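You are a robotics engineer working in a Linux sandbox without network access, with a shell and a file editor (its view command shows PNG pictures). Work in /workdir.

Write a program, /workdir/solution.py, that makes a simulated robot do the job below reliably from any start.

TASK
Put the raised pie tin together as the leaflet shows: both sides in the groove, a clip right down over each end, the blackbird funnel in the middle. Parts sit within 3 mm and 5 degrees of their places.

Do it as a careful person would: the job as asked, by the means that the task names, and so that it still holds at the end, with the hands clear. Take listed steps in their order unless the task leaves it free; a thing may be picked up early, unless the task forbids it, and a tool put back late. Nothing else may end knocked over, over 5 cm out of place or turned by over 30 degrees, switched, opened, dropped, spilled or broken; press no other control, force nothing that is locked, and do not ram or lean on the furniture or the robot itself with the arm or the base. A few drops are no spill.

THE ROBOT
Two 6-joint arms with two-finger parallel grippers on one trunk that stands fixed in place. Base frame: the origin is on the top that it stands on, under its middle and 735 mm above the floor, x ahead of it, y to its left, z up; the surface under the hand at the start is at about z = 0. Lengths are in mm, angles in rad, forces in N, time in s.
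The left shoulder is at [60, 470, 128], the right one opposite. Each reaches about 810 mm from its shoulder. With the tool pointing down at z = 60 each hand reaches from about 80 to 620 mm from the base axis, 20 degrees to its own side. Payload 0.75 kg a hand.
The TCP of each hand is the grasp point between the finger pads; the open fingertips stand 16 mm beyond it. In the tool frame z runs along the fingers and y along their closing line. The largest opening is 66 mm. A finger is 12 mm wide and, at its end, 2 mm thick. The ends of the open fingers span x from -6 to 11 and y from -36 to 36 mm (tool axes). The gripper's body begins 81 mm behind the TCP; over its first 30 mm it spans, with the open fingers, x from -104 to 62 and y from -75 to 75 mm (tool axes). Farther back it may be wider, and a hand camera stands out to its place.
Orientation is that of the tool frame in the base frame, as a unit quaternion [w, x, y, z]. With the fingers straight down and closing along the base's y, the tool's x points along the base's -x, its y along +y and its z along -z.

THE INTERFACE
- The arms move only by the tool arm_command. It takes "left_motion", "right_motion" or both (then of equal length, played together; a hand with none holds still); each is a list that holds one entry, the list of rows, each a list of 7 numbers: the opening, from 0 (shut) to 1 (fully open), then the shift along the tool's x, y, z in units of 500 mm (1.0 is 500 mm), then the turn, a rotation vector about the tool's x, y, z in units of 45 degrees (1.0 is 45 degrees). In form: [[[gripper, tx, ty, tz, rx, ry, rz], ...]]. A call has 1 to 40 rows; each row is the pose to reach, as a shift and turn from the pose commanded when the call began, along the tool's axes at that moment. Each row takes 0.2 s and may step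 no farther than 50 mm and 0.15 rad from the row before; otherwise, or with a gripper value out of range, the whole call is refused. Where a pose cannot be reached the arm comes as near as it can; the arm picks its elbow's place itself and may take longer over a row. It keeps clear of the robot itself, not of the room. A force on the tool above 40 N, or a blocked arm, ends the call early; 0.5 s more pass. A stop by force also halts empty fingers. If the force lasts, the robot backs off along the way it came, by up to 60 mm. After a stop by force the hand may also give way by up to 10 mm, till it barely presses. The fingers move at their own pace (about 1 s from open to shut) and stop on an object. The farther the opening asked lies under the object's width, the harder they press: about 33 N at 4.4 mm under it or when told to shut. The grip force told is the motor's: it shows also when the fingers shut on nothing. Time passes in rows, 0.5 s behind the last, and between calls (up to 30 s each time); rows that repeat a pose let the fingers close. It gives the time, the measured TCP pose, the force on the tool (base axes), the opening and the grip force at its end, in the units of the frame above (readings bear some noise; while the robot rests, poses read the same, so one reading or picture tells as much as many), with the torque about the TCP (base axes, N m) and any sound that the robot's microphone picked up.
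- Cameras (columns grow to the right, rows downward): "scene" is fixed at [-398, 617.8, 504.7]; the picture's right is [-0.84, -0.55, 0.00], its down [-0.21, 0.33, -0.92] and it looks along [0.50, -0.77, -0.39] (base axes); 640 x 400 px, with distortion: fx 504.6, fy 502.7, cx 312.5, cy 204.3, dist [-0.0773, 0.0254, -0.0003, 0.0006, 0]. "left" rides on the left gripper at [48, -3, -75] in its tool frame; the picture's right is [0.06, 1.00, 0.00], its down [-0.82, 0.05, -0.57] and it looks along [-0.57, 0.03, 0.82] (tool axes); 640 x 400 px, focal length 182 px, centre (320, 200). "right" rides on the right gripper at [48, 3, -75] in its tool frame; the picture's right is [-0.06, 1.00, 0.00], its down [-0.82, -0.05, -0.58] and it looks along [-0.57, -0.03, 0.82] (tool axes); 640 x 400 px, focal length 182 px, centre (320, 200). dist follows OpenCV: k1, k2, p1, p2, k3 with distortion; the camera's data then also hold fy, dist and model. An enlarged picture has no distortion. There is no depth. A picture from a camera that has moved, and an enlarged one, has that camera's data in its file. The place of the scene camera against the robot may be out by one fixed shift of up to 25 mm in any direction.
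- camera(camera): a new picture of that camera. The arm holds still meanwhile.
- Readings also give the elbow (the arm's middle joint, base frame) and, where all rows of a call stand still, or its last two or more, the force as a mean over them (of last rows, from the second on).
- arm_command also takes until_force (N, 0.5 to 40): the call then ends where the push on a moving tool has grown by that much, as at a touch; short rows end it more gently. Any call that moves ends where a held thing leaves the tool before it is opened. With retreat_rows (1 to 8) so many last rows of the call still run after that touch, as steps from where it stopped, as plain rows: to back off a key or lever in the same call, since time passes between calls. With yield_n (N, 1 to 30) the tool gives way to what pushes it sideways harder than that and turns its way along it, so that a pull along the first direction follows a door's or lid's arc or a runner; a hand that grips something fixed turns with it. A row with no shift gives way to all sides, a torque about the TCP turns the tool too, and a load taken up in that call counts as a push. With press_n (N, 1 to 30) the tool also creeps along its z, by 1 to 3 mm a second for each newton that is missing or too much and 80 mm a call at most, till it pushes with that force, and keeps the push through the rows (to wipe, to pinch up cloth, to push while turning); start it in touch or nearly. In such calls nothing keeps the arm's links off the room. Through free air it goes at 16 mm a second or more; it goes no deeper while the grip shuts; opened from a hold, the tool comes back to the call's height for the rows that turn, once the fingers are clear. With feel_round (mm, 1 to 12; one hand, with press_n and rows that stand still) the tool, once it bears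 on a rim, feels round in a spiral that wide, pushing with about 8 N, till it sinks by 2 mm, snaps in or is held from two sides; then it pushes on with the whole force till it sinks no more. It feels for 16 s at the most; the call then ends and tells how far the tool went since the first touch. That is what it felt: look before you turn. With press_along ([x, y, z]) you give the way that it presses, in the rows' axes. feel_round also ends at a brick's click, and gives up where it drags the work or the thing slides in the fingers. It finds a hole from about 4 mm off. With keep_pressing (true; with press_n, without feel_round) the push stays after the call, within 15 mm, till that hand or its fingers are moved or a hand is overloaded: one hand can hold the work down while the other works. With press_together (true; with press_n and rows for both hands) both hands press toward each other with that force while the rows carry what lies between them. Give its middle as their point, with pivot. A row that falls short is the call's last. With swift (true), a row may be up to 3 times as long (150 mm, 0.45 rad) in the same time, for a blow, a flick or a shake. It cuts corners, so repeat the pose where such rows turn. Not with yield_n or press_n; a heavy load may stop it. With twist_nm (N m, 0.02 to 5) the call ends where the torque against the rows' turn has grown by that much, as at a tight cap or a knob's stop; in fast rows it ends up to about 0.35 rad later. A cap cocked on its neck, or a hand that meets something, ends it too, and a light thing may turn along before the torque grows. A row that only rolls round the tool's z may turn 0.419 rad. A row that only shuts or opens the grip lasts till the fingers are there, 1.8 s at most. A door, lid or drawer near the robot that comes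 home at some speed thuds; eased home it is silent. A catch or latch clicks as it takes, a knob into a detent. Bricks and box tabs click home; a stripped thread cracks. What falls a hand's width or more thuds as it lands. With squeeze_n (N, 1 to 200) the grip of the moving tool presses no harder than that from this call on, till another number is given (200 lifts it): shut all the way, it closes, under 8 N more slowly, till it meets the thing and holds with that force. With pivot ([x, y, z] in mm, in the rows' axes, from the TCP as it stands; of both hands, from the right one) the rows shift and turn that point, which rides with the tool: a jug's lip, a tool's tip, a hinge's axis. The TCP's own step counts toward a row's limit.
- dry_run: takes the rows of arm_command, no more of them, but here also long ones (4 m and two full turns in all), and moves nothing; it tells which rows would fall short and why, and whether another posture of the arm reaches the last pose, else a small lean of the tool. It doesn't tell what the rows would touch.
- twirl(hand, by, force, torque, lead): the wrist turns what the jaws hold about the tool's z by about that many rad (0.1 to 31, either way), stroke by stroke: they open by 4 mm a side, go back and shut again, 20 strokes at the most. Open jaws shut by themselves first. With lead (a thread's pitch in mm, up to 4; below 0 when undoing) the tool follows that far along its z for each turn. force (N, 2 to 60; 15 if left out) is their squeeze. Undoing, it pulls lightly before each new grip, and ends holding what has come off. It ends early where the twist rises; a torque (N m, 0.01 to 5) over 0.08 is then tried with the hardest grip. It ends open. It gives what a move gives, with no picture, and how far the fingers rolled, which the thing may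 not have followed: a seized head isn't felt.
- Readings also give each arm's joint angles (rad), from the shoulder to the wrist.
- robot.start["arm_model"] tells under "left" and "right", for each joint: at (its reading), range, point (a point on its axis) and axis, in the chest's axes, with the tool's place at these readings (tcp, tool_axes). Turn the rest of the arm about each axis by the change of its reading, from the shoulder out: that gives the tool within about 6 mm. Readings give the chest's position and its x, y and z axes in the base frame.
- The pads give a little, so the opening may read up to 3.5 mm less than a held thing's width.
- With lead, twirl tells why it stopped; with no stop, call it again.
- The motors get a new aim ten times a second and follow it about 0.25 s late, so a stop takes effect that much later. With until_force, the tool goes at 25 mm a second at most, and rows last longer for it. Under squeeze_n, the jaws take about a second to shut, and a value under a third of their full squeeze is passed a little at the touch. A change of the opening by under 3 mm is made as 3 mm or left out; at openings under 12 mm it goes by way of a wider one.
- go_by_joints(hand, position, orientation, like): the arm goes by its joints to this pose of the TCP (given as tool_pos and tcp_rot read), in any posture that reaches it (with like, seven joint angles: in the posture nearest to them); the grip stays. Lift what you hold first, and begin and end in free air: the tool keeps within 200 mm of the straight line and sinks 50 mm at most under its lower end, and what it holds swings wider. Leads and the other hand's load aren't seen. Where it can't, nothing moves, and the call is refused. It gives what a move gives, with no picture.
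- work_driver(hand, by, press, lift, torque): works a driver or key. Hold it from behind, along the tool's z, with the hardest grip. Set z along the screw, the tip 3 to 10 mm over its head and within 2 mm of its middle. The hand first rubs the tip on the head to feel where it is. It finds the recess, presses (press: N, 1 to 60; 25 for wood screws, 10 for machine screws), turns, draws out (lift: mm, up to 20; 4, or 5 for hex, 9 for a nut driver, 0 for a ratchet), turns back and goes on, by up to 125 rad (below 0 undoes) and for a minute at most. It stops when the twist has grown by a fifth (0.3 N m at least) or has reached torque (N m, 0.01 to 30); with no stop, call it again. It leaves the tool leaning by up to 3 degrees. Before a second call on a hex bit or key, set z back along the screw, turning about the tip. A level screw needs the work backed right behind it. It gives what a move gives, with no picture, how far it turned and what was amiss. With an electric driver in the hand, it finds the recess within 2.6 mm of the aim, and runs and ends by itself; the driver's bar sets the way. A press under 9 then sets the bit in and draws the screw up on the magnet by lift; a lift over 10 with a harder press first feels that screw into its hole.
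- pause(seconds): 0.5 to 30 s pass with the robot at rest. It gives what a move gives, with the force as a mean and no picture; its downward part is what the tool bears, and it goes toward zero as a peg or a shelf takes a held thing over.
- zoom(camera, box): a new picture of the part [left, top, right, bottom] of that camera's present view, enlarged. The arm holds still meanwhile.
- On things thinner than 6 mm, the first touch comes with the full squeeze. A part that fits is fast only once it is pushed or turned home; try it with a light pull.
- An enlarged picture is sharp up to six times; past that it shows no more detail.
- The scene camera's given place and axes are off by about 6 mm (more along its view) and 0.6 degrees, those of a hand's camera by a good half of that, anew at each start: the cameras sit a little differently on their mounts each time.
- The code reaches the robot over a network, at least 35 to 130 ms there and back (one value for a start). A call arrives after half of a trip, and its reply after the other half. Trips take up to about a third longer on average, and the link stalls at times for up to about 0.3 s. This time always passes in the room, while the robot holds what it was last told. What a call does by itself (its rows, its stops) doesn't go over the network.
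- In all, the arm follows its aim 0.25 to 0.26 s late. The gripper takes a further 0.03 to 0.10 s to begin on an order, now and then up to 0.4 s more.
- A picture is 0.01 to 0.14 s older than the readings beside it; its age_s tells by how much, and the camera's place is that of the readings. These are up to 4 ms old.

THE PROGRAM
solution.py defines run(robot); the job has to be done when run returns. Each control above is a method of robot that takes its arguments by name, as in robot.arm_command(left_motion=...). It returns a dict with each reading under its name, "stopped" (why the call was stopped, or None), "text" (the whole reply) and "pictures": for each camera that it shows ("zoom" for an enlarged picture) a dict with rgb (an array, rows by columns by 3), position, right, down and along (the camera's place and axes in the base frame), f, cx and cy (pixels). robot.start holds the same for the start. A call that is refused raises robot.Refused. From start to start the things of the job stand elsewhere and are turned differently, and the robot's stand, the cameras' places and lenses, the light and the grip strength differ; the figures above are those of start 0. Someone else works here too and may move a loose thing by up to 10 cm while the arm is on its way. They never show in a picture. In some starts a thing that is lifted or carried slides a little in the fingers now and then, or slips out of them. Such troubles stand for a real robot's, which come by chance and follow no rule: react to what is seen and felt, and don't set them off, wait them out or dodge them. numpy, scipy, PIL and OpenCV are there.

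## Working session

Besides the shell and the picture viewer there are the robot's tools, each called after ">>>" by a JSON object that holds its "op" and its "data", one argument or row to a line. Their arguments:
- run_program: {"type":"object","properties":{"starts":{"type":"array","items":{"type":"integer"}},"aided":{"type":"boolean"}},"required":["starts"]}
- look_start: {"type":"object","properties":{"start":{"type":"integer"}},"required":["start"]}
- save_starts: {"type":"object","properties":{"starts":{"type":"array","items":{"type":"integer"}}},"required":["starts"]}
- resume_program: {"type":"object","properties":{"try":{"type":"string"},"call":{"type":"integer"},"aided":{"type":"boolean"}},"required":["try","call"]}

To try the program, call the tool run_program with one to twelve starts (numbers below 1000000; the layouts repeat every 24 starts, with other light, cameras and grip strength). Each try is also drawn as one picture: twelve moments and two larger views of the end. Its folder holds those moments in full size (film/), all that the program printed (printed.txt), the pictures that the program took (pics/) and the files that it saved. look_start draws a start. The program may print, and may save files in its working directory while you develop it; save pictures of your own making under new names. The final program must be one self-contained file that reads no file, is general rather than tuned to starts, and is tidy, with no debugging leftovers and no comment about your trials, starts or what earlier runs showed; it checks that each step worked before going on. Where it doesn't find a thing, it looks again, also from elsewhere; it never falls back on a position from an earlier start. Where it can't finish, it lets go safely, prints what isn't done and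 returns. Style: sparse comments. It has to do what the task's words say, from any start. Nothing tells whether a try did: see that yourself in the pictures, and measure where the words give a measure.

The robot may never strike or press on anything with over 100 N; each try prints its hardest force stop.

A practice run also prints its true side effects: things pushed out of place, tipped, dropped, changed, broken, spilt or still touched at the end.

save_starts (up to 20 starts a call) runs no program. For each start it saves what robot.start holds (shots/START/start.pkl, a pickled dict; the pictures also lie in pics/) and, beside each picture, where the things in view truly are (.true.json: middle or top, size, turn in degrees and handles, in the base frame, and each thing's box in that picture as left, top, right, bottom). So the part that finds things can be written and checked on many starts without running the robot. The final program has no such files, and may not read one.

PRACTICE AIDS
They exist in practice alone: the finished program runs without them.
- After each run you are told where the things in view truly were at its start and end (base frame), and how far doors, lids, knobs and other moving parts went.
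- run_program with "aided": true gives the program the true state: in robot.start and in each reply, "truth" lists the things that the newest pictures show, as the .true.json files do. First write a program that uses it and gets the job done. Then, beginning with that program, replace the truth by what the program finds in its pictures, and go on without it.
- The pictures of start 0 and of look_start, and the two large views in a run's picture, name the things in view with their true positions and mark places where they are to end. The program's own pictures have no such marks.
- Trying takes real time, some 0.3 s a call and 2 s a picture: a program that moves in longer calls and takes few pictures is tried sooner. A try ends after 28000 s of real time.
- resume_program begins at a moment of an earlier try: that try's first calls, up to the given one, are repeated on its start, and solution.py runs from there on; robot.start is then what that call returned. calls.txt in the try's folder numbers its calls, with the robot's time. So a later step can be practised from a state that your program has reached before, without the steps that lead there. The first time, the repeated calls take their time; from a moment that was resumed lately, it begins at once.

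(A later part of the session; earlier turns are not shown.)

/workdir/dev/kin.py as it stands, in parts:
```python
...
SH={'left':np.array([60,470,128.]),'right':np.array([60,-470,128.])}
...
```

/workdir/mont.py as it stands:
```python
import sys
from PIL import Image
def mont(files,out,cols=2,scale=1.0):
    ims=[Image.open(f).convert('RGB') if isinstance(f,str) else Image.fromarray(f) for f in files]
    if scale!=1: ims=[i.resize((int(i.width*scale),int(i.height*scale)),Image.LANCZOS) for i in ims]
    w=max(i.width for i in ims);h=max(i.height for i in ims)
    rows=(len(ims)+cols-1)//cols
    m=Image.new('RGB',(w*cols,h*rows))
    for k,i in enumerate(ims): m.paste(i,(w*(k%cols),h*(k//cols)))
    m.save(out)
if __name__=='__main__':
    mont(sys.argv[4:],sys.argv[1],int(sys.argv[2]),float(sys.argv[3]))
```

View /tmp/m2.png

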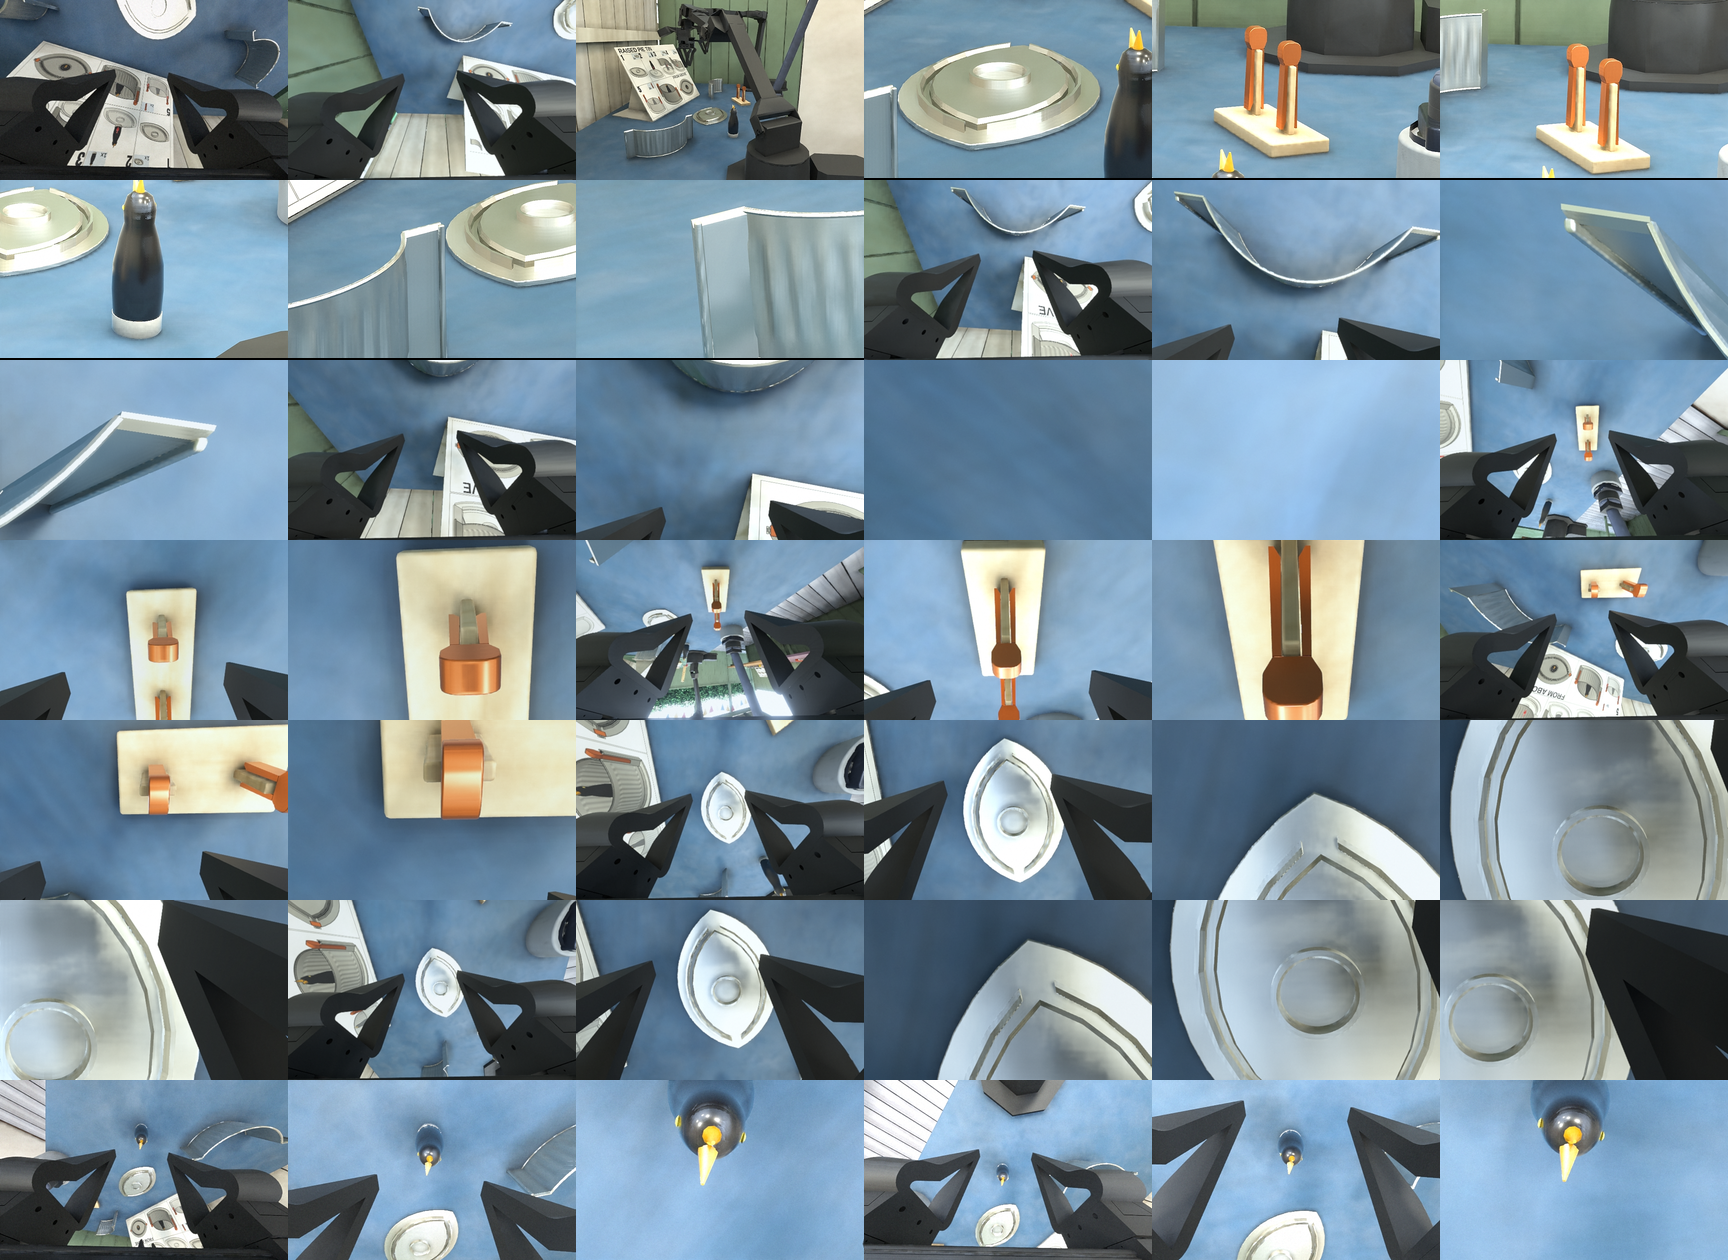

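View /tmp/m3.png

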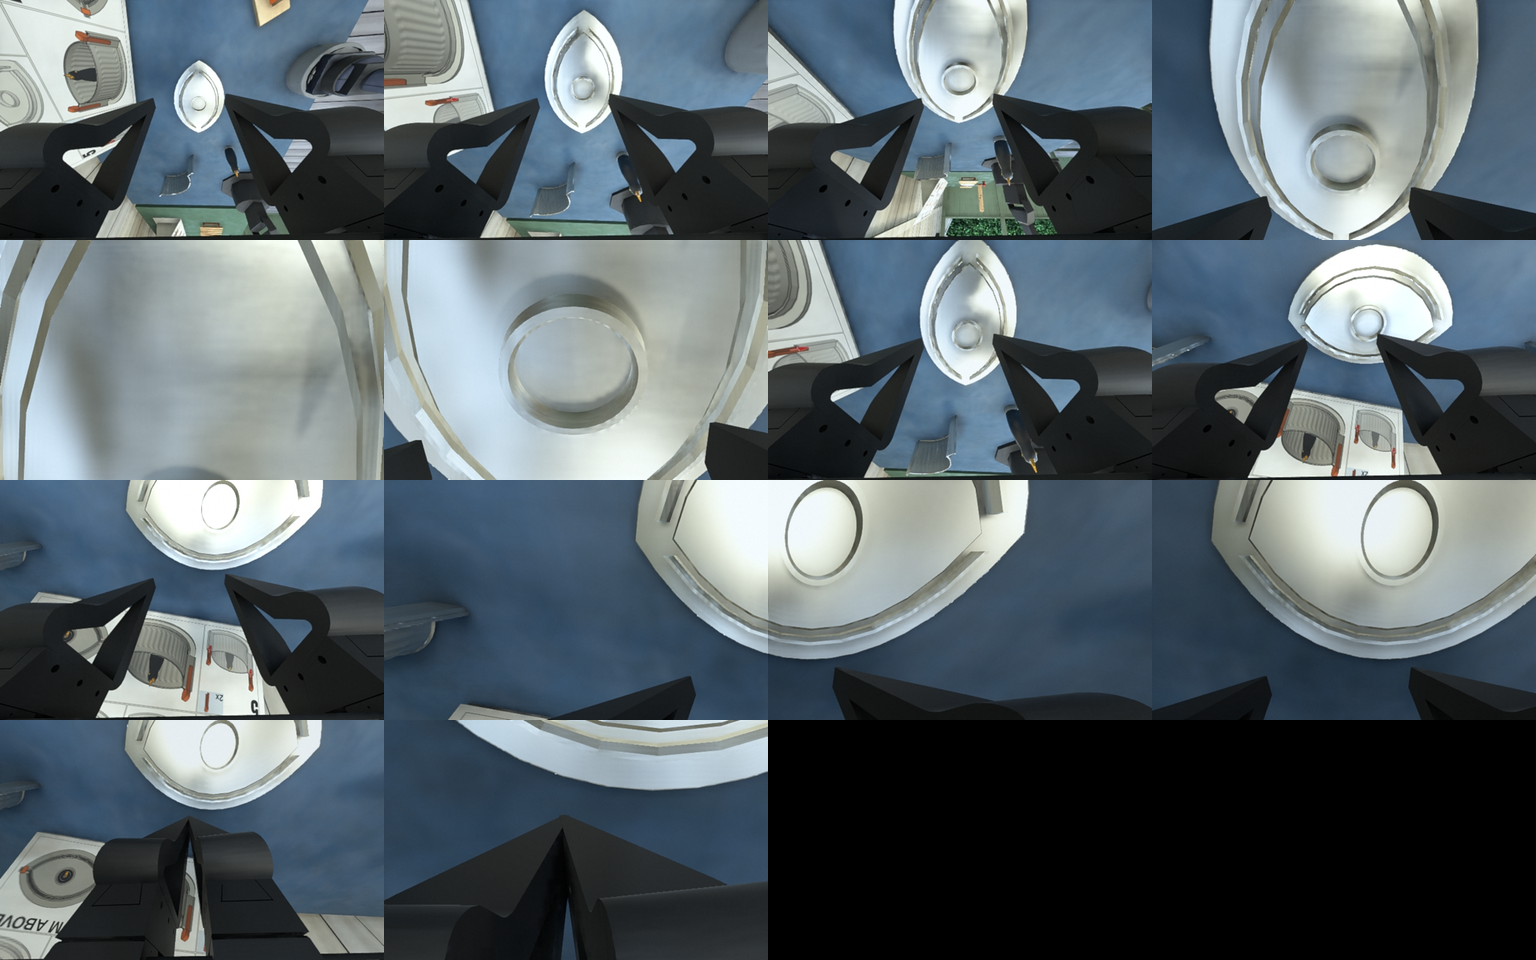

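```bash
cd /workdir; cat > dev/b1.py <<'E'
from kin import *
import json,glob
rows=[]
for s in range(24):
    st=pickle.load(open(f'/workdir/shots/{s}/start.pkl','rb'))
    th={}
    for f in glob.glob(f'/workdir/shots/{s}/pics/*.true.json'):
        for t in json.load(open(f))['things']: th[t['name']+str(t['centre'])]=t
    g=lambda n:[t for t in th.values() if t['name']==n]
    b=g('pie tin base');h=g('clip holder')
    out=f"{s:2d} L{np.round(st['left_tool_pos']).astype(int)} R{np.round(st['right_tool_pos']).astype(int)} "
    if b:
        c=np.array(b[0]['centre']);a=np.radians(b[0]['yaw']);e=[c+k*90*np.array([np.cos(a),np.sin(a),0]) for k in(1,-1)]
        out+=f"base {c[:2].astype(int)} {b[0]['yaw']:.0f} R:{sorted(int(np.hypot(*(p-SH['right'])[:2])) for p in e)} L:{sorted(int(np.hypot(*(p-SH['left'])[:2])) for p in e)}"
    if h: out+=f" hold {np.array(h[0]['centre'][:2]).astype(int)}"
    l=g('leaflet')
    if l: out+=f" leaf {np.array(l[0]['centre'][:2]).astype(int)} {l[0]['yaw']:.0f}"
    print(out)
E
cd dev; python3 b1.py
```

```text
 0 L[287  -4 206] R[ 282 -374  239] base [195 -79] 46 R:[334, 496] L:[522, 618] hold [  14 -284] leaf [487 -97] -84
 1 L[396 469 262] R[ 338 -447  269] base [192 -72] -31 R:[409, 447] L:[498, 624] hold [  99 -300]
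 2 L[395 468 226] R[ 303 -356  232] base [252 -57] -27 R:[461, 467] L:[498, 629] hold [  60 -147] leaf [517 -13] -84
 3 L[395 468 243] R[ 360 -403  249] base [143  24] -88 R:[413, 589] L:[364, 542] hold [  63 -209]
 4 L[288   9 207] R[ 395 -471  202] base [201  31] -145 R:[454, 592] L:[442, 495] hold [  86 -207] leaf [499 123] -82
 5 L[394 471 202] R[ 344 -444  338] base [192  84] -30 R:[550, 601] L:[345, 479] leaf [506  55] -93
 6 L[394 468 202] R[ 312 -410  332] base [ 172 -115] 10 R:[340, 421] L:[601, 603] hold [  86 -291]
 7 L[394 469 202] R[ 284 -443  326] base [156  22] 77 R:[411, 591] L:[378, 541]
 8 L[286 359 269] R[ 395 -470  202] base [174 -47] -174 R:[414, 477] L:[526, 546] hold [222 146]
 9 L[394 470 202] R[ 332 -476  320] base [228 -79] 162 R:[426, 442] L:[527, 630]
10 L[396 469 236] R[ 305 -406  243] base [219  49] 73 R:[452, 632] L:[382, 524] hold [ 157 -217]
11 L[288 -11 206] R[ 349 -456  276] base [209 -28] -56 R:[417, 525] L:[434, 606] hold [ 122 -228] leaf [471 -62] -91
12 L[395 469 229] R[ 321 -468  236] base [181  20] -81 R:[423, 588] L:[376, 555] leaf [439 144] -96
13 L[287 -12 206] R[ 305 -393  299] base [187 -70] -77 R:[345, 499] L:[464, 644] hold [ 106 -283] leaf [ 472 -125] -93
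14 L[395 469 245] R[ 357 -380  252] base [229 -86] -100 R:[332, 507] L:[502, 662] hold [  27 -216] leaf [457 -48] -97
15 L[394 471 202] R[ 311 -392  337] base [179   4] 85 R:[400, 577] L:[397, 566] hold [  83 -229] leaf [483 -93] -76
16 L[396 469 273] R[ 310 -426  280] base [191 -46] 100 R:[366, 525] L:[442, 622] hold [  36 -251]
17 L[351  33 206] R[ 334 -337  232] base [253  63] 88 R:[482, 653] L:[372, 531] hold [ 137 -145] leaf [495 -67] -103
18 L[395 469 233] R[ 331 -371  240] base [189 -15] -102 R:[383, 562] L:[423, 583] hold [  50 -194] leaf [500  66] -102
19 L[395 468 235] R[ 311 -394  242] base [188  49] 15 R:[497, 583] L:[446, 452] hold [  47 -162]
20 L[395 470 230] R[ 312 -329  236] base [186  -6] 49 R:[401, 563] L:[448, 548] hold [  44 -300] leaf [437 -24] -89
21 L[288 -12 205] R[ 332 -366  241] base [183 -56] -84 R:[350, 516] L:[451, 629] hold [  11 -218] leaf [486  48] -96
22 L[396 470 246] R[ 284 -353  253] base [156 -37] -77 R:[364, 526] L:[426, 605] hold [  12 -132] leaf [455  61] -83
23 L[350  39 207] R[ 412 -406  230] base [203 114] 69 R:[512, 690] L:[323, 453] hold [  59 -184] leaf [501 -12] -80
```

```bash
cd /workdir; python3 mont.py /tmp/m.png 3 0.9 shots/{2,5,8,11,14,20}/pics/*scene.png; ls runs/004_start17/pics | tr '\n' ' '
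```

```text
000_left.json 000_left.png 000_right.json 000_right.png 000_scene.json 000_scene.png 001_scene.json 001_scene.png 002_zoom.json 002_zoom.png 003_zoom.json 003_zoom.png 004_zoom.json 004_zoom.png 005_zoom.json 005_zoom.png 006_zoom.json 006_zoom.png 007_zoom.json 007_zoom.png 008_zoom.json 008_zoom.png 009_zoom.json 009_zoom.png 
```

View /tmp/m.png

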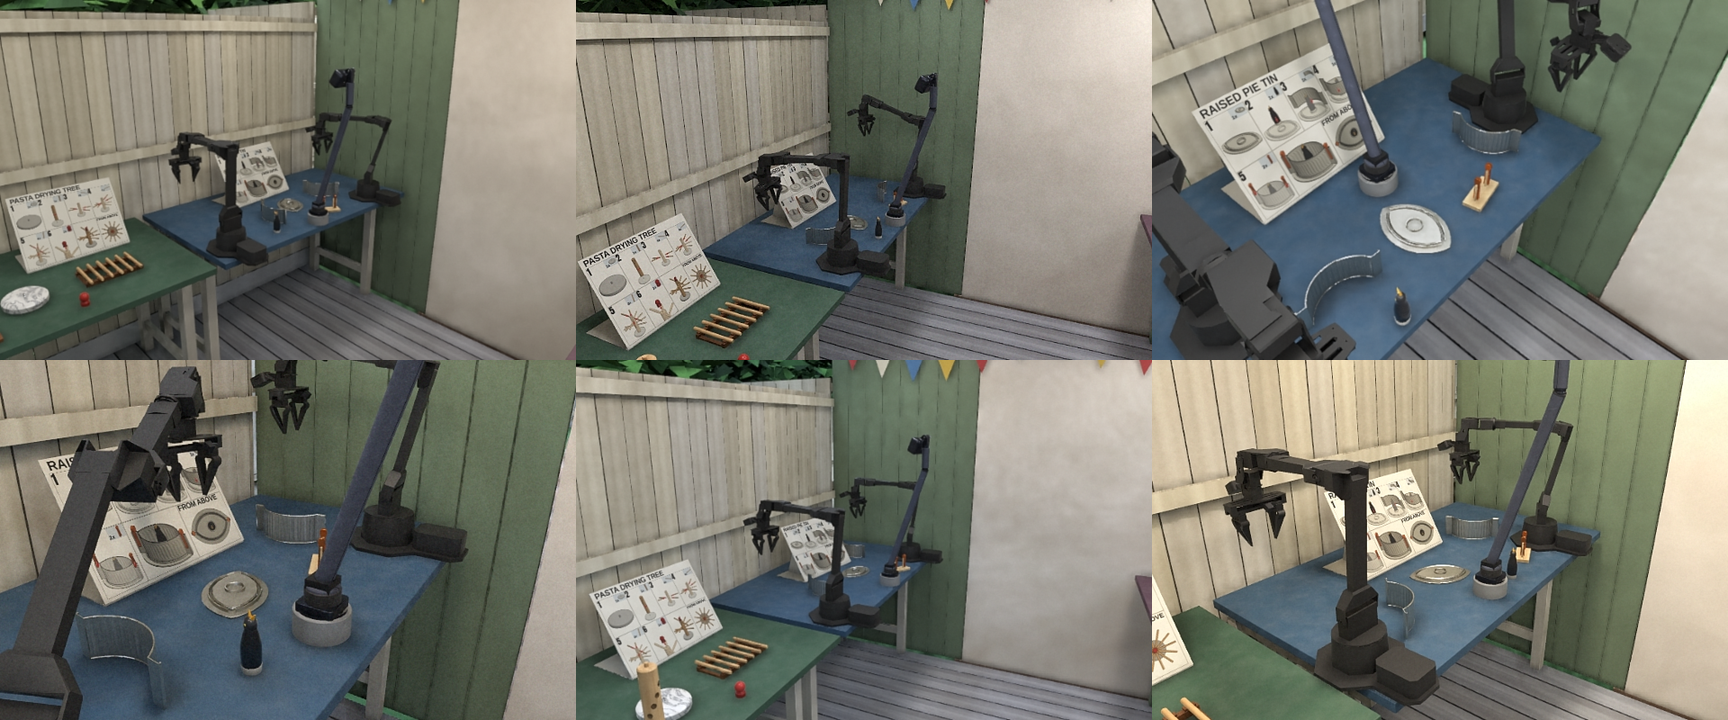

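```bash
cd /workdir; python3 mont.py /tmp/m.png 3 1 runs/004_start17/pics/00{2,3,4,5,6,7,8,9}_zoom.png; ls runs/002_start1/pics | tr '\n' ' '
```

```text
000_left.json 000_left.png 000_right.json 000_right.png 000_scene.json 000_scene.png 
```

View /tmp/m.png

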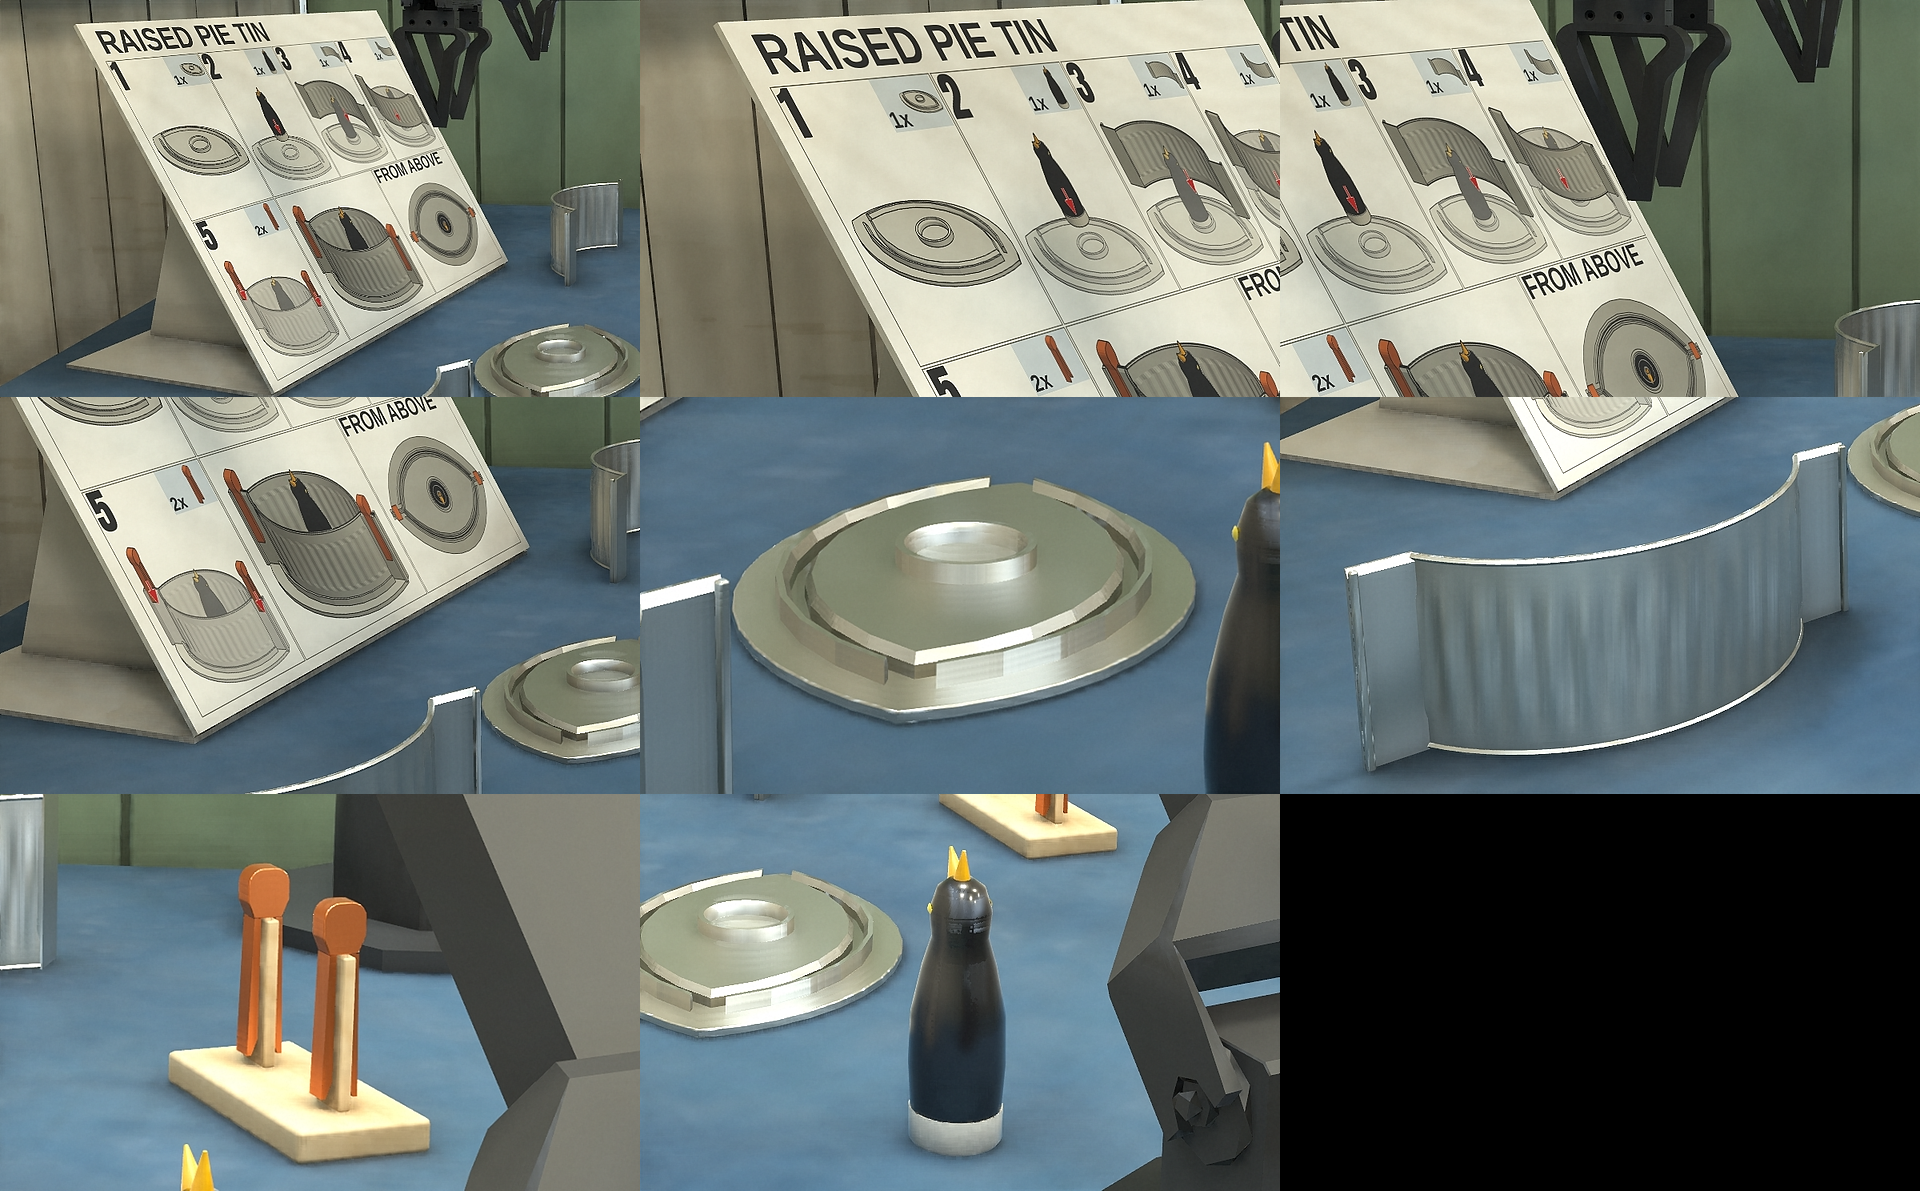

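```bash
mkdir -p /workdir/src; cd /workdir; cat > src/p1.py <<'E'
"""Assembles the raised pie tin in the leaflet's order: funnel, two sides, two clips.

The hand cameras fit edge models of the parts. The same fits calibrate the soft arms.
Lengths are in mm, angles in rad, poses are 4 x 4 matrices, twists are (shift, turn).
"""
import itertools

import cv2
import numpy as np
from scipy.linalg import cho_factor, cho_solve
from scipy.ndimage import gaussian_filter1d
from scipy.spatial import ConvexHull

DEG = np.pi / 180
X, Y, Z = np.eye(3)
DOWN = np.diag([-1.0, 1.0, -1.0])


class Trouble(Exception):
    """A step didn't work."""


# ---------------------------------------------------------------- geometry

def unit(v):
    return v / (np.linalg.norm(v, axis=-1, keepdims=True) + 1e-12)


def turn(vector):
    return cv2.Rodrigues(np.asarray(vector, float))[0]


def turn_vector(R):
    sine = np.array([R[2, 1] - R[1, 2], R[0, 2] - R[2, 0], R[1, 0] - R[0, 1]]) / 2
    cosine = (np.trace(R) - 1) / 2
    if cosine < -0.99:
        return cv2.Rodrigues(np.ascontiguousarray(R))[0].ravel()
    return unit(sine) * np.arctan2(np.linalg.norm(sine), cosine)


def rot_y(angle):
    c, s = np.cos(angle), np.sin(angle)
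    return np.array([[c, 0, s], [0, 1, 0], [-s, 0, c]])


def rot_z(angle):
    c, s = np.cos(angle), np.sin(angle)
    return np.array([[c, -s, 0], [s, c, 0], [0, 0, 1]])


def pose(position=(0, 0, 0), R=None):
    T = np.eye(4)
    T[:3, 3] = position
    if R is not None:
        T[:3, :3] = R
    return T


def inverse(T):
    return pose(-T[:3, 3] @ T[:3, :3], T[:3, :3].T)


def apply(T, points):
    return np.asarray(points, float) @ T[:3, :3].T + T[:3, 3]


def from_twist(twist):
    return pose(twist[:3], turn(twist[3:]))


def to_twist(T):
    return np.concatenate([T[:3, 3], turn_vector(T[:3, :3])])


def adjoint(T):
    (x, y, z), R = T[:3, 3], T[:3, :3]
    A = np.zeros((6, 6))
    A[:3, :3] = A[3:, 3:] = R
    A[:3, 3:] = np.array([[0, -z, y], [z, 0, -x], [-y, x, 0]]) @ R
    return A


def distance(A, B):
    return np.linalg.norm(A[:3, 3] - B[:3, 3])


def tilt(T):
    return np.arccos(np.clip(T[2, 2], -1, 1))


def spread(shift, turning):
    return np.concatenate([np.broadcast_to(shift, 3), np.broadcast_to(turning, 3) * DEG]).astype(float)


def between(A, B, share):
    return A @ from_twist(share * to_twist(inverse(A) @ B))


# ---------------------------------------------------------------- arms

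UPPER_ARM, FOREARM, HAND = np.hypot(300, 60), 300.0, 199.75
BEND = np.arctan2(60, 300)
LOWEST = np.array([-2.9, -1.2, 0.40, -2.9, 0.30, -2.95])
HIGHEST = np.array([2.9, 1.18, 2.95, 2.9, 2.13, 2.95])
FULL_OPENING = 66.0


class Arm:
    """Kinematics and motion of one arm, in the joint angles that its motors read."""

    def __init__(self, robot, name):
        self.robot, self.name = robot, name
        self.side = 1 if name == "left" else -1
        self.shoulder = np.array([60, 470 * self.side, 128.0])
        self.opening = FULL_OPENING
        self.friction = np.array([6, 9, 8.5, 3, 4, 5]) / 1000
        self.heading = np.zeros(6)
        self.read(robot.start)
        self.aim = pose(self.forward(self.q)[:3, 3] + 2 * Z, DOWN)
        if np.linalg.norm(to_twist(inverse(self.aim) @ self.forward(self.q))[3:]) > 3 * DEG:
            self.aim = self.forward(self.q + self.play(self.q, self.heading))

    def frames(self, q):
        upper = rot_z(q[0])
        fore = upper @ rot_y(q[1] + q[2])
        cuff = fore @ rot_z(q[3])
        R = cuff @ rot_y(q[4]) @ rot_z(q[5])
        elbow = self.shoulder + UPPER_ARM * (upper @ rot_y(q[1] + BEND))[:, 2]
        wrist = elbow + FOREARM * fore[:, 2]
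        axes = np.array([Z, upper[:, 1], upper[:, 1], fore[:, 2], cuff[:, 1], R[:, 2]])
        origins = np.array([self.shoulder, self.shoulder, elbow, wrist, wrist, wrist])
        return axes, origins, pose(wrist + HAND * R[:, 2], R)

    def forward(self, q):
        return self.frames(q)[2]

    def backward(self, T):
        wrist = T[:3, 3] - HAND * T[:3, 2] - self.shoulder
        reach = np.linalg.norm(wrist)
        slope = np.arctan2(np.hypot(*wrist[:2]), wrist[2])
        excess = UPPER_ARM ** 2 - FOREARM ** 2
        upper = slope - np.arccos(min(1, (reach ** 2 + excess) / (2 * UPPER_ARM * reach))) - BEND
        fore = slope + np.arccos(np.clip((reach ** 2 - excess) / (2 * FOREARM * reach), -1, 1))
        azimuth = np.arctan2(wrist[1], wrist[0])
        M = (rot_z(azimuth) @ rot_y(fore)).T @ T[:3, :3]
        return np.array([azimuth, upper, fore - upper, np.arctan2(M[1, 2], M[0, 2]),
                         np.arccos(np.clip(M[2, 2], -1, 1)), np.arctan2(M[2, 1], -M[2, 0])])

    def gravity(self, q):
        """The joints' load from the arm's own weight, in rough units."""
        axes, origins, T = self.frames(q)
        palm = origins[3] + 100 * T[:3, 2]
        load = np.zeros(6)
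        for mass, point, joints in ((0.7, origins[2], 2), (0.7, origins[3], 3), (0.6, palm, 6),
                                    (0.3, palm - 50 * T[:3, 0], 6)):
            lever = point - origins[:joints]
            load[:joints] += mass * (lever[:, 0] * axes[:joints, 1] - lever[:, 1] * axes[:joints, 0])
        return load / 1000

    def play(self, q, heading):
        """How far the command leads the joints when they have last moved that way."""
        load = self.gravity(q)[1]
        band = self.friction * [1, 0.33 + 1.1 * load, 1, 1, 1, 1]
        return np.array([0, -0.02 * load, -0.004, 0, -0.013, 0]) + band * heading

    def read(self, reply):
        w, *v = reply[self.name + "_tcp_rot"]
        R = turn(2 * np.arctan2(np.linalg.norm(v), w) * unit(np.array(v)))
        self.q = self.backward(pose(reply[self.name + "_tool_pos"], R))
        self.width = reply[self.name + "_grip_width"]
        self.force = np.array(reply[self.name + "_contact_force"])

    def send(self, aims, **options):
        """Plays commanded poses; returns why the robot cut them short, or None."""
        while aims:
            twists = [to_twist(inverse(self.aim) @ T) for T in aims[:40]]
            rows = [[self.opening / FULL_OPENING, *(t[:3] / 500), *(t[3:] / (45 * DEG))]
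                    for t in itertools.takewhile(lambda t: np.linalg.norm(t[3:]) < 2.8, twists)]
            motion = {self.name + "_motion": [np.array(rows).tolist()]}
            reply = self.robot.arm_command(**motion, **options)
            self.aim, aims = aims[len(rows) - 1], aims[len(rows):]
            self.read(reply)
            reason = reply["stopped"] or ("out of reach" if "out of reach" in reply["text"] else None)
            if reason:
                self.read(self.robot.pause(seconds=0.5))
                self.heading = np.zeros(6)
                self.aim = self.forward(self.q + self.play(self.q, self.heading))
                return reason
        return None

    def timed(self, path, pace):
        """Spaces rows along a joint path, easing in and out."""
        path = np.array([self.q, *path])
        poses = [self.forward(q) for q in path]
        legs = [max(distance(A, B) / 28, np.abs(b - a).max() / 0.1, np.abs(b - a).sum() / 0.2,
                    np.linalg.norm(turn_vector(A[:3, :3].T @ B[:3, :3])) / 0.1, 1e-9)
                for a, b, A, B in zip(path, path[1:], poses, poses[1:])]
        along = np.concatenate([[0], np.cumsum(legs)]) / pace
        for count in itertools.count(2):
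            k = np.arange(count)
            speed = np.minimum(1, np.minimum((k + 1) / 3, (count - k - 0.5) / 4))
            if speed.sum() >= along[-1]:
                break
        marks = np.cumsum(speed) / speed.sum() * along[-1]
        return np.stack([np.interp(marks, along, joint) for joint in path.T], 1)

    def follow(self, path, pace=1.0, free=True, **options):
        """Moves along a joint path, leading each joint by its friction and sag."""
        start, first_heading = self.q, self.heading
        lead = self.backward(self.aim) - start - self.play(start, first_heading)
        lead = np.clip(lead, -0.008, 0.008)
        anchor, heading, aims = start, first_heading, []
        for q in self.timed(path, pace):
            moving = np.abs(q - anchor) > 0.0004
            heading = np.where(moving, np.sign(q - anchor), heading)
            anchor = np.where(moving, q, anchor)
            aims.append(self.forward(q + lead + self.play(q, heading)))
        reason = self.send(aims + [aims[-1]] * 2, **options)
        if not reason:
            self.heading = heading
            reversed_ = heading * first_heading < 0
            if free:
                short = (q - self.q) * heading
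                self.friction = np.clip(self.friction + 0.25 * np.clip(short, -0.005, 0.005) * reversed_,
                                        0.001, 0.016)
        return reason

    def settle(self, q, tolerance=0.4, rounds=5, **options):
        """Corrects the rest position till the tool is within the tolerance."""
        for _ in range(rounds):
            error = to_twist(inverse(self.forward(self.q)) @ self.forward(q))
            if np.linalg.norm(error * [1, 1, 1, 100, 100, 100]) < tolerance:
                return None
            reason = self.follow([q], **options)
            if reason:
                return reason
        return None

    def grip(self, opening, **options):
        self.opening = opening
        return self.send([self.aim] * 4, **options)
E
cat > dev/wrap.py <<'E'
import pickle,sys,time
class Log:
    def __init__(s,r): s._r=r;s.start=r.start;s.Refused=r.Refused;s.log=[('start',{},dict(r.start))];s.n=0
    def __getattr__(s,name):
        f=getattr(s._r,name)
        def g(**k):
            r=f(**k);s.n+=1;s.log.append((name,k,dict(r)));return r
        return g
    def save(s): pickle.dump(s.log,open('log.pkl','wb'))
E
cat > solution.py <<'E'
import sys; sys.path[:0]=['/workdir/src','/workdir/dev']
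from p1 import *
from wrap import Log
np.set_printoptions(precision=1,suppress=True,linewidth=160)
def run(robot):
    r=Log(robot);rng=np.random.default_rng(0)
    for name in('right',):
        a=Arm(r,name)
        for i in range(10):
            T=pose([rng.uniform(150,280),-rng.uniform(150,330),rng.uniform(190,260)],rot_z(rng.uniform(-1,1.5))@DOWN)
            goals=[T,pose([0,0,-30])@T,pose([1.5,-1,-30])@T]
            for G in goals:
                q=a.backward(G);out=[]
                for k in range(5):
                    a.follow([q]);e=to_twist(inverse(a.forward(a.q))@G);n=np.linalg.norm(e*[1,1,1,100,100,100])
                    out.append(f'{n:.1f} {1000*(q-a.q)*a.heading}')
                    if n<.4:break
                print(i,' | '.join(out))
            print('fr',a.friction*1000)
    r.save()
E
```

```text
(no output)
```

>>> {"op": "run_program", "data": {
  "starts": [2],
  "aided": true
}}

```text
start 2: the program ran to its end; ended at 232 s after 146 calls; force stops 0; side effects: none; picture: runs/008_start2/film.png
truly, at the start (base frame, mm): pie tin base middle [252.0, -57.0, 9.0], turned -27.0 degrees; fluted tin side middle [182.0, 149.0, 38.0], turned -6.0 degrees; fluted tin side middle [255.0, -292.0, 38.0], turned 35.0 degrees; copper clip middle [46.0, -173.0, 50.0], turned -119.0 degrees; blackbird pie funnel middle [47.0, 225.0, 46.0], turned 107.0 degrees; clip holder middle [60.0, -147.0, 33.0], turned -119.0 degrees; leaflet middle [517.0, -13.0, 133.0], turned -84.0 degrees
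truly, at the end (base frame, mm): pie tin base middle [252.0, -57.0, 9.0], turned -27.0 degrees; fluted tin side middle [182.0, 149.0, 38.0], turned -6.0 degrees; fluted tin side middle [255.0, -292.0, 38.0], turned 35.0 degrees; copper clip middle [46.0, -173.0, 50.0], turned -119.0 degrees; blackbird pie funnel middle [47.0, 225.0, 46.0], turned 107.0 degrees; clip holder middle [60.0, -147.0, 33.0], turned -119.0 degrees; leaflet middle [517.0, -13.0, 133.0], turned -84.0 degrees
0.5 -6.1 -2.1  1.6  2.1] | 1.6 [-0.6 -2.3 -6.9  1.6 -5.8  2.6]
fr [7.2 8.6 5.9 2.3 1.4 4.5]
6 1.4 [-1.9  5.1 -2.1 -2.  -4.8  5.5] | 1.2 [-1.9  4.   3.4 -0.5  5.7 -6.5] | 1.8 [-4.1 -3.7 -0.1 -1.9 -5.1  0.9] | 0.7 [ 0.3 -0.5 -1.5  0.5  0.1 -2.7] | 0.8 [-5.4  1.  -0.9 -5.8 -1.5  2.2]
6 1.8 [-0.8  0.5  6.1  0.5  3.7 -3.5] | 1.5 [-0.6 -2.6 -2.  -4.8 -4.8 -5. ] | 2.0 [-7.9 -2.1  1.6  5.3 -1.2 -2.2] | 1.3 [ 3.   2.6 -3.6 -0.   1.   5.7] | 0.6 [-1.6 -3.3 -3.7 -2.9 -3.8 -1.8]
6 2.6 [ 6.6 -3.2 -1.8 -2.  -6.4  6.7] | 1.7 [-3.1 -5.  -3.1 -1.9 -5.8 -3. ] | 1.7 [-6.9 -1.2 -1.2  2.9 -4.9 -7.1] | 0.4 [-1.   0.9  0.6  0.  -0.3 -0.8] | 0.3 [ 0.9  0.5  0.1  0.  -0.3  0.8]
fr [4.9 6.7 5.3 3.  1.  6. ]
7 1.2 [-1.5  2.8  1.6 -2.8  1.4  7.1] | 1.4 [ 1.  -1.   0.8 -4.3 -0.7 -3.3] | 0.8 [ 1.4  2.5 -1.9 -2.8  0.4 -3. ] | 1.3 [-0.6 -2.4  1.1  1.7  0.6  3.1] | 0.7 [-0.1  0.8  0.9  1.5 -0.4 -4.3]
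7 2.2 [-0.6  2.1  3.4 -5.9  3.2 -3.9] | 1.1 [-0.4  1.4  1.1 -1.1 -1.8  3.4] | 0.9 [ 0.  -0.6 -1.8  1.5  1.1 -4.1] | 0.9 [ 1.1 -2.4  1.1  2.8 -1.1 -5.1] | 1.3 [-4.9 -1.6  0.3 -5.9 -4.2 -1.7]
7 1.2 [-0.2  2.3 -0.8 -3.2 -3.9  5.8] | 0.5 [-3.1 -0.3  0.4  2.8  0.5 -5. ] | 0.5 [ 3.  -2.2 -1.6  2.6 -2.4  4.9] | 1.1 [ -5.2  -0.8   0.3  -5.7   0.6 -14. ] | 1.4 [ -1.7  -2.   -0.5  -2.7   0.4 -13.6]
fr [5.  7.  6.9 1.  1.3 5.5]
8 0.9 [ 5.7  2.7  1.4  2.9 -2.1  7.6] | 0.6 [ 2.5  0.7 -0.1  1.   1.8  4.4] | 1.3 [-7.2 -3.3 -0.3 -4.  -3.  -5.1] | 1.2 [-3.8 -1.3 -1.  -3.9 -3.8 -3.8] | 2.0 [-1.4  0.9 -5.4 -2.1 -0.7  0.6]
8 0.8 [ 1.8  3.  -0.8  2.1 -3.  -4. ] | 0.6 [-0.5  0.1 -0.  -2.6  1.   1.2] | 0.7 [ 2.6 -2.1 -0.6  1.  -1.1 -6.7] | 0.7 [ 1.   0.8 -0.7 -0.8  0.4 -3.3] | 0.8 [-0.2 -2.3  0.6  0.   1.7 -3.7]
8 0.9 [ 5.4 -0.5 -0.1  1.8 -1.2  5.6] | 0.9 [-4.  -0.8  0.2  0.  -0.6 -4. ] | 1.3 [ 1.   0.8 -1.5 -4.3 -2.4  1.4] | 1.2 [-2.8 -3.7 -0.5 -2.4 -1.2 -3. ] | 1.0 [-1.9  1.2  0.4  1.6  2.1 -1.8]
fr [7.  8.  5.7 1.6 1.5 4.4]
9 1.2 [ 2.3 -3.2  0.3  1.3  1.9  4.6] | 0.8 [-1.4  3.5 -1.7  1.1 -2.5  1. ] | 0.8 [-1.2 -3.6 -0.9  1.7 -1.5 -0.5] | 0.9 [-6.4  1.9 -0.3 -7.  -0.3  7.1] | 1.1 [ 1.1  1.9 -1.3 -0.4  2.4  0.6]
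9 1.2 [-0.6 -2.9  1.2  0.4 -1.5  0.9] | 1.3 [ 0.6 -4.4  0.6 -0.6 -4.7  0.9] | 1.4 [-0.3 -0.4 -0.9 -5.8 -2.9 -0.2] | 0.8 [ 0.4 -1.6  1.5 -2.6  2.9 -2.9] | 0.7 [-3.6  0.7 -0.2  2.8 -0.7 -9.1]
9 0.8 [ 6.   0.8  0.9 -5.6  0.3 -2.4] | 1.2 [-0.3 -4.3 -4.9 -3.   3.2  2.2] | 2.0 [-4.   4.   3.  -2.8 -0.8  2.6] | 3.2 [-7.4 -7.6 -3.5 -5.3  2.  -2.1] | 0.7 [-0.4 -4.  -3.7 -1.1 -4.   1.9]
fr [4.6 6.8 6.  1.  2.3 4.8]
```

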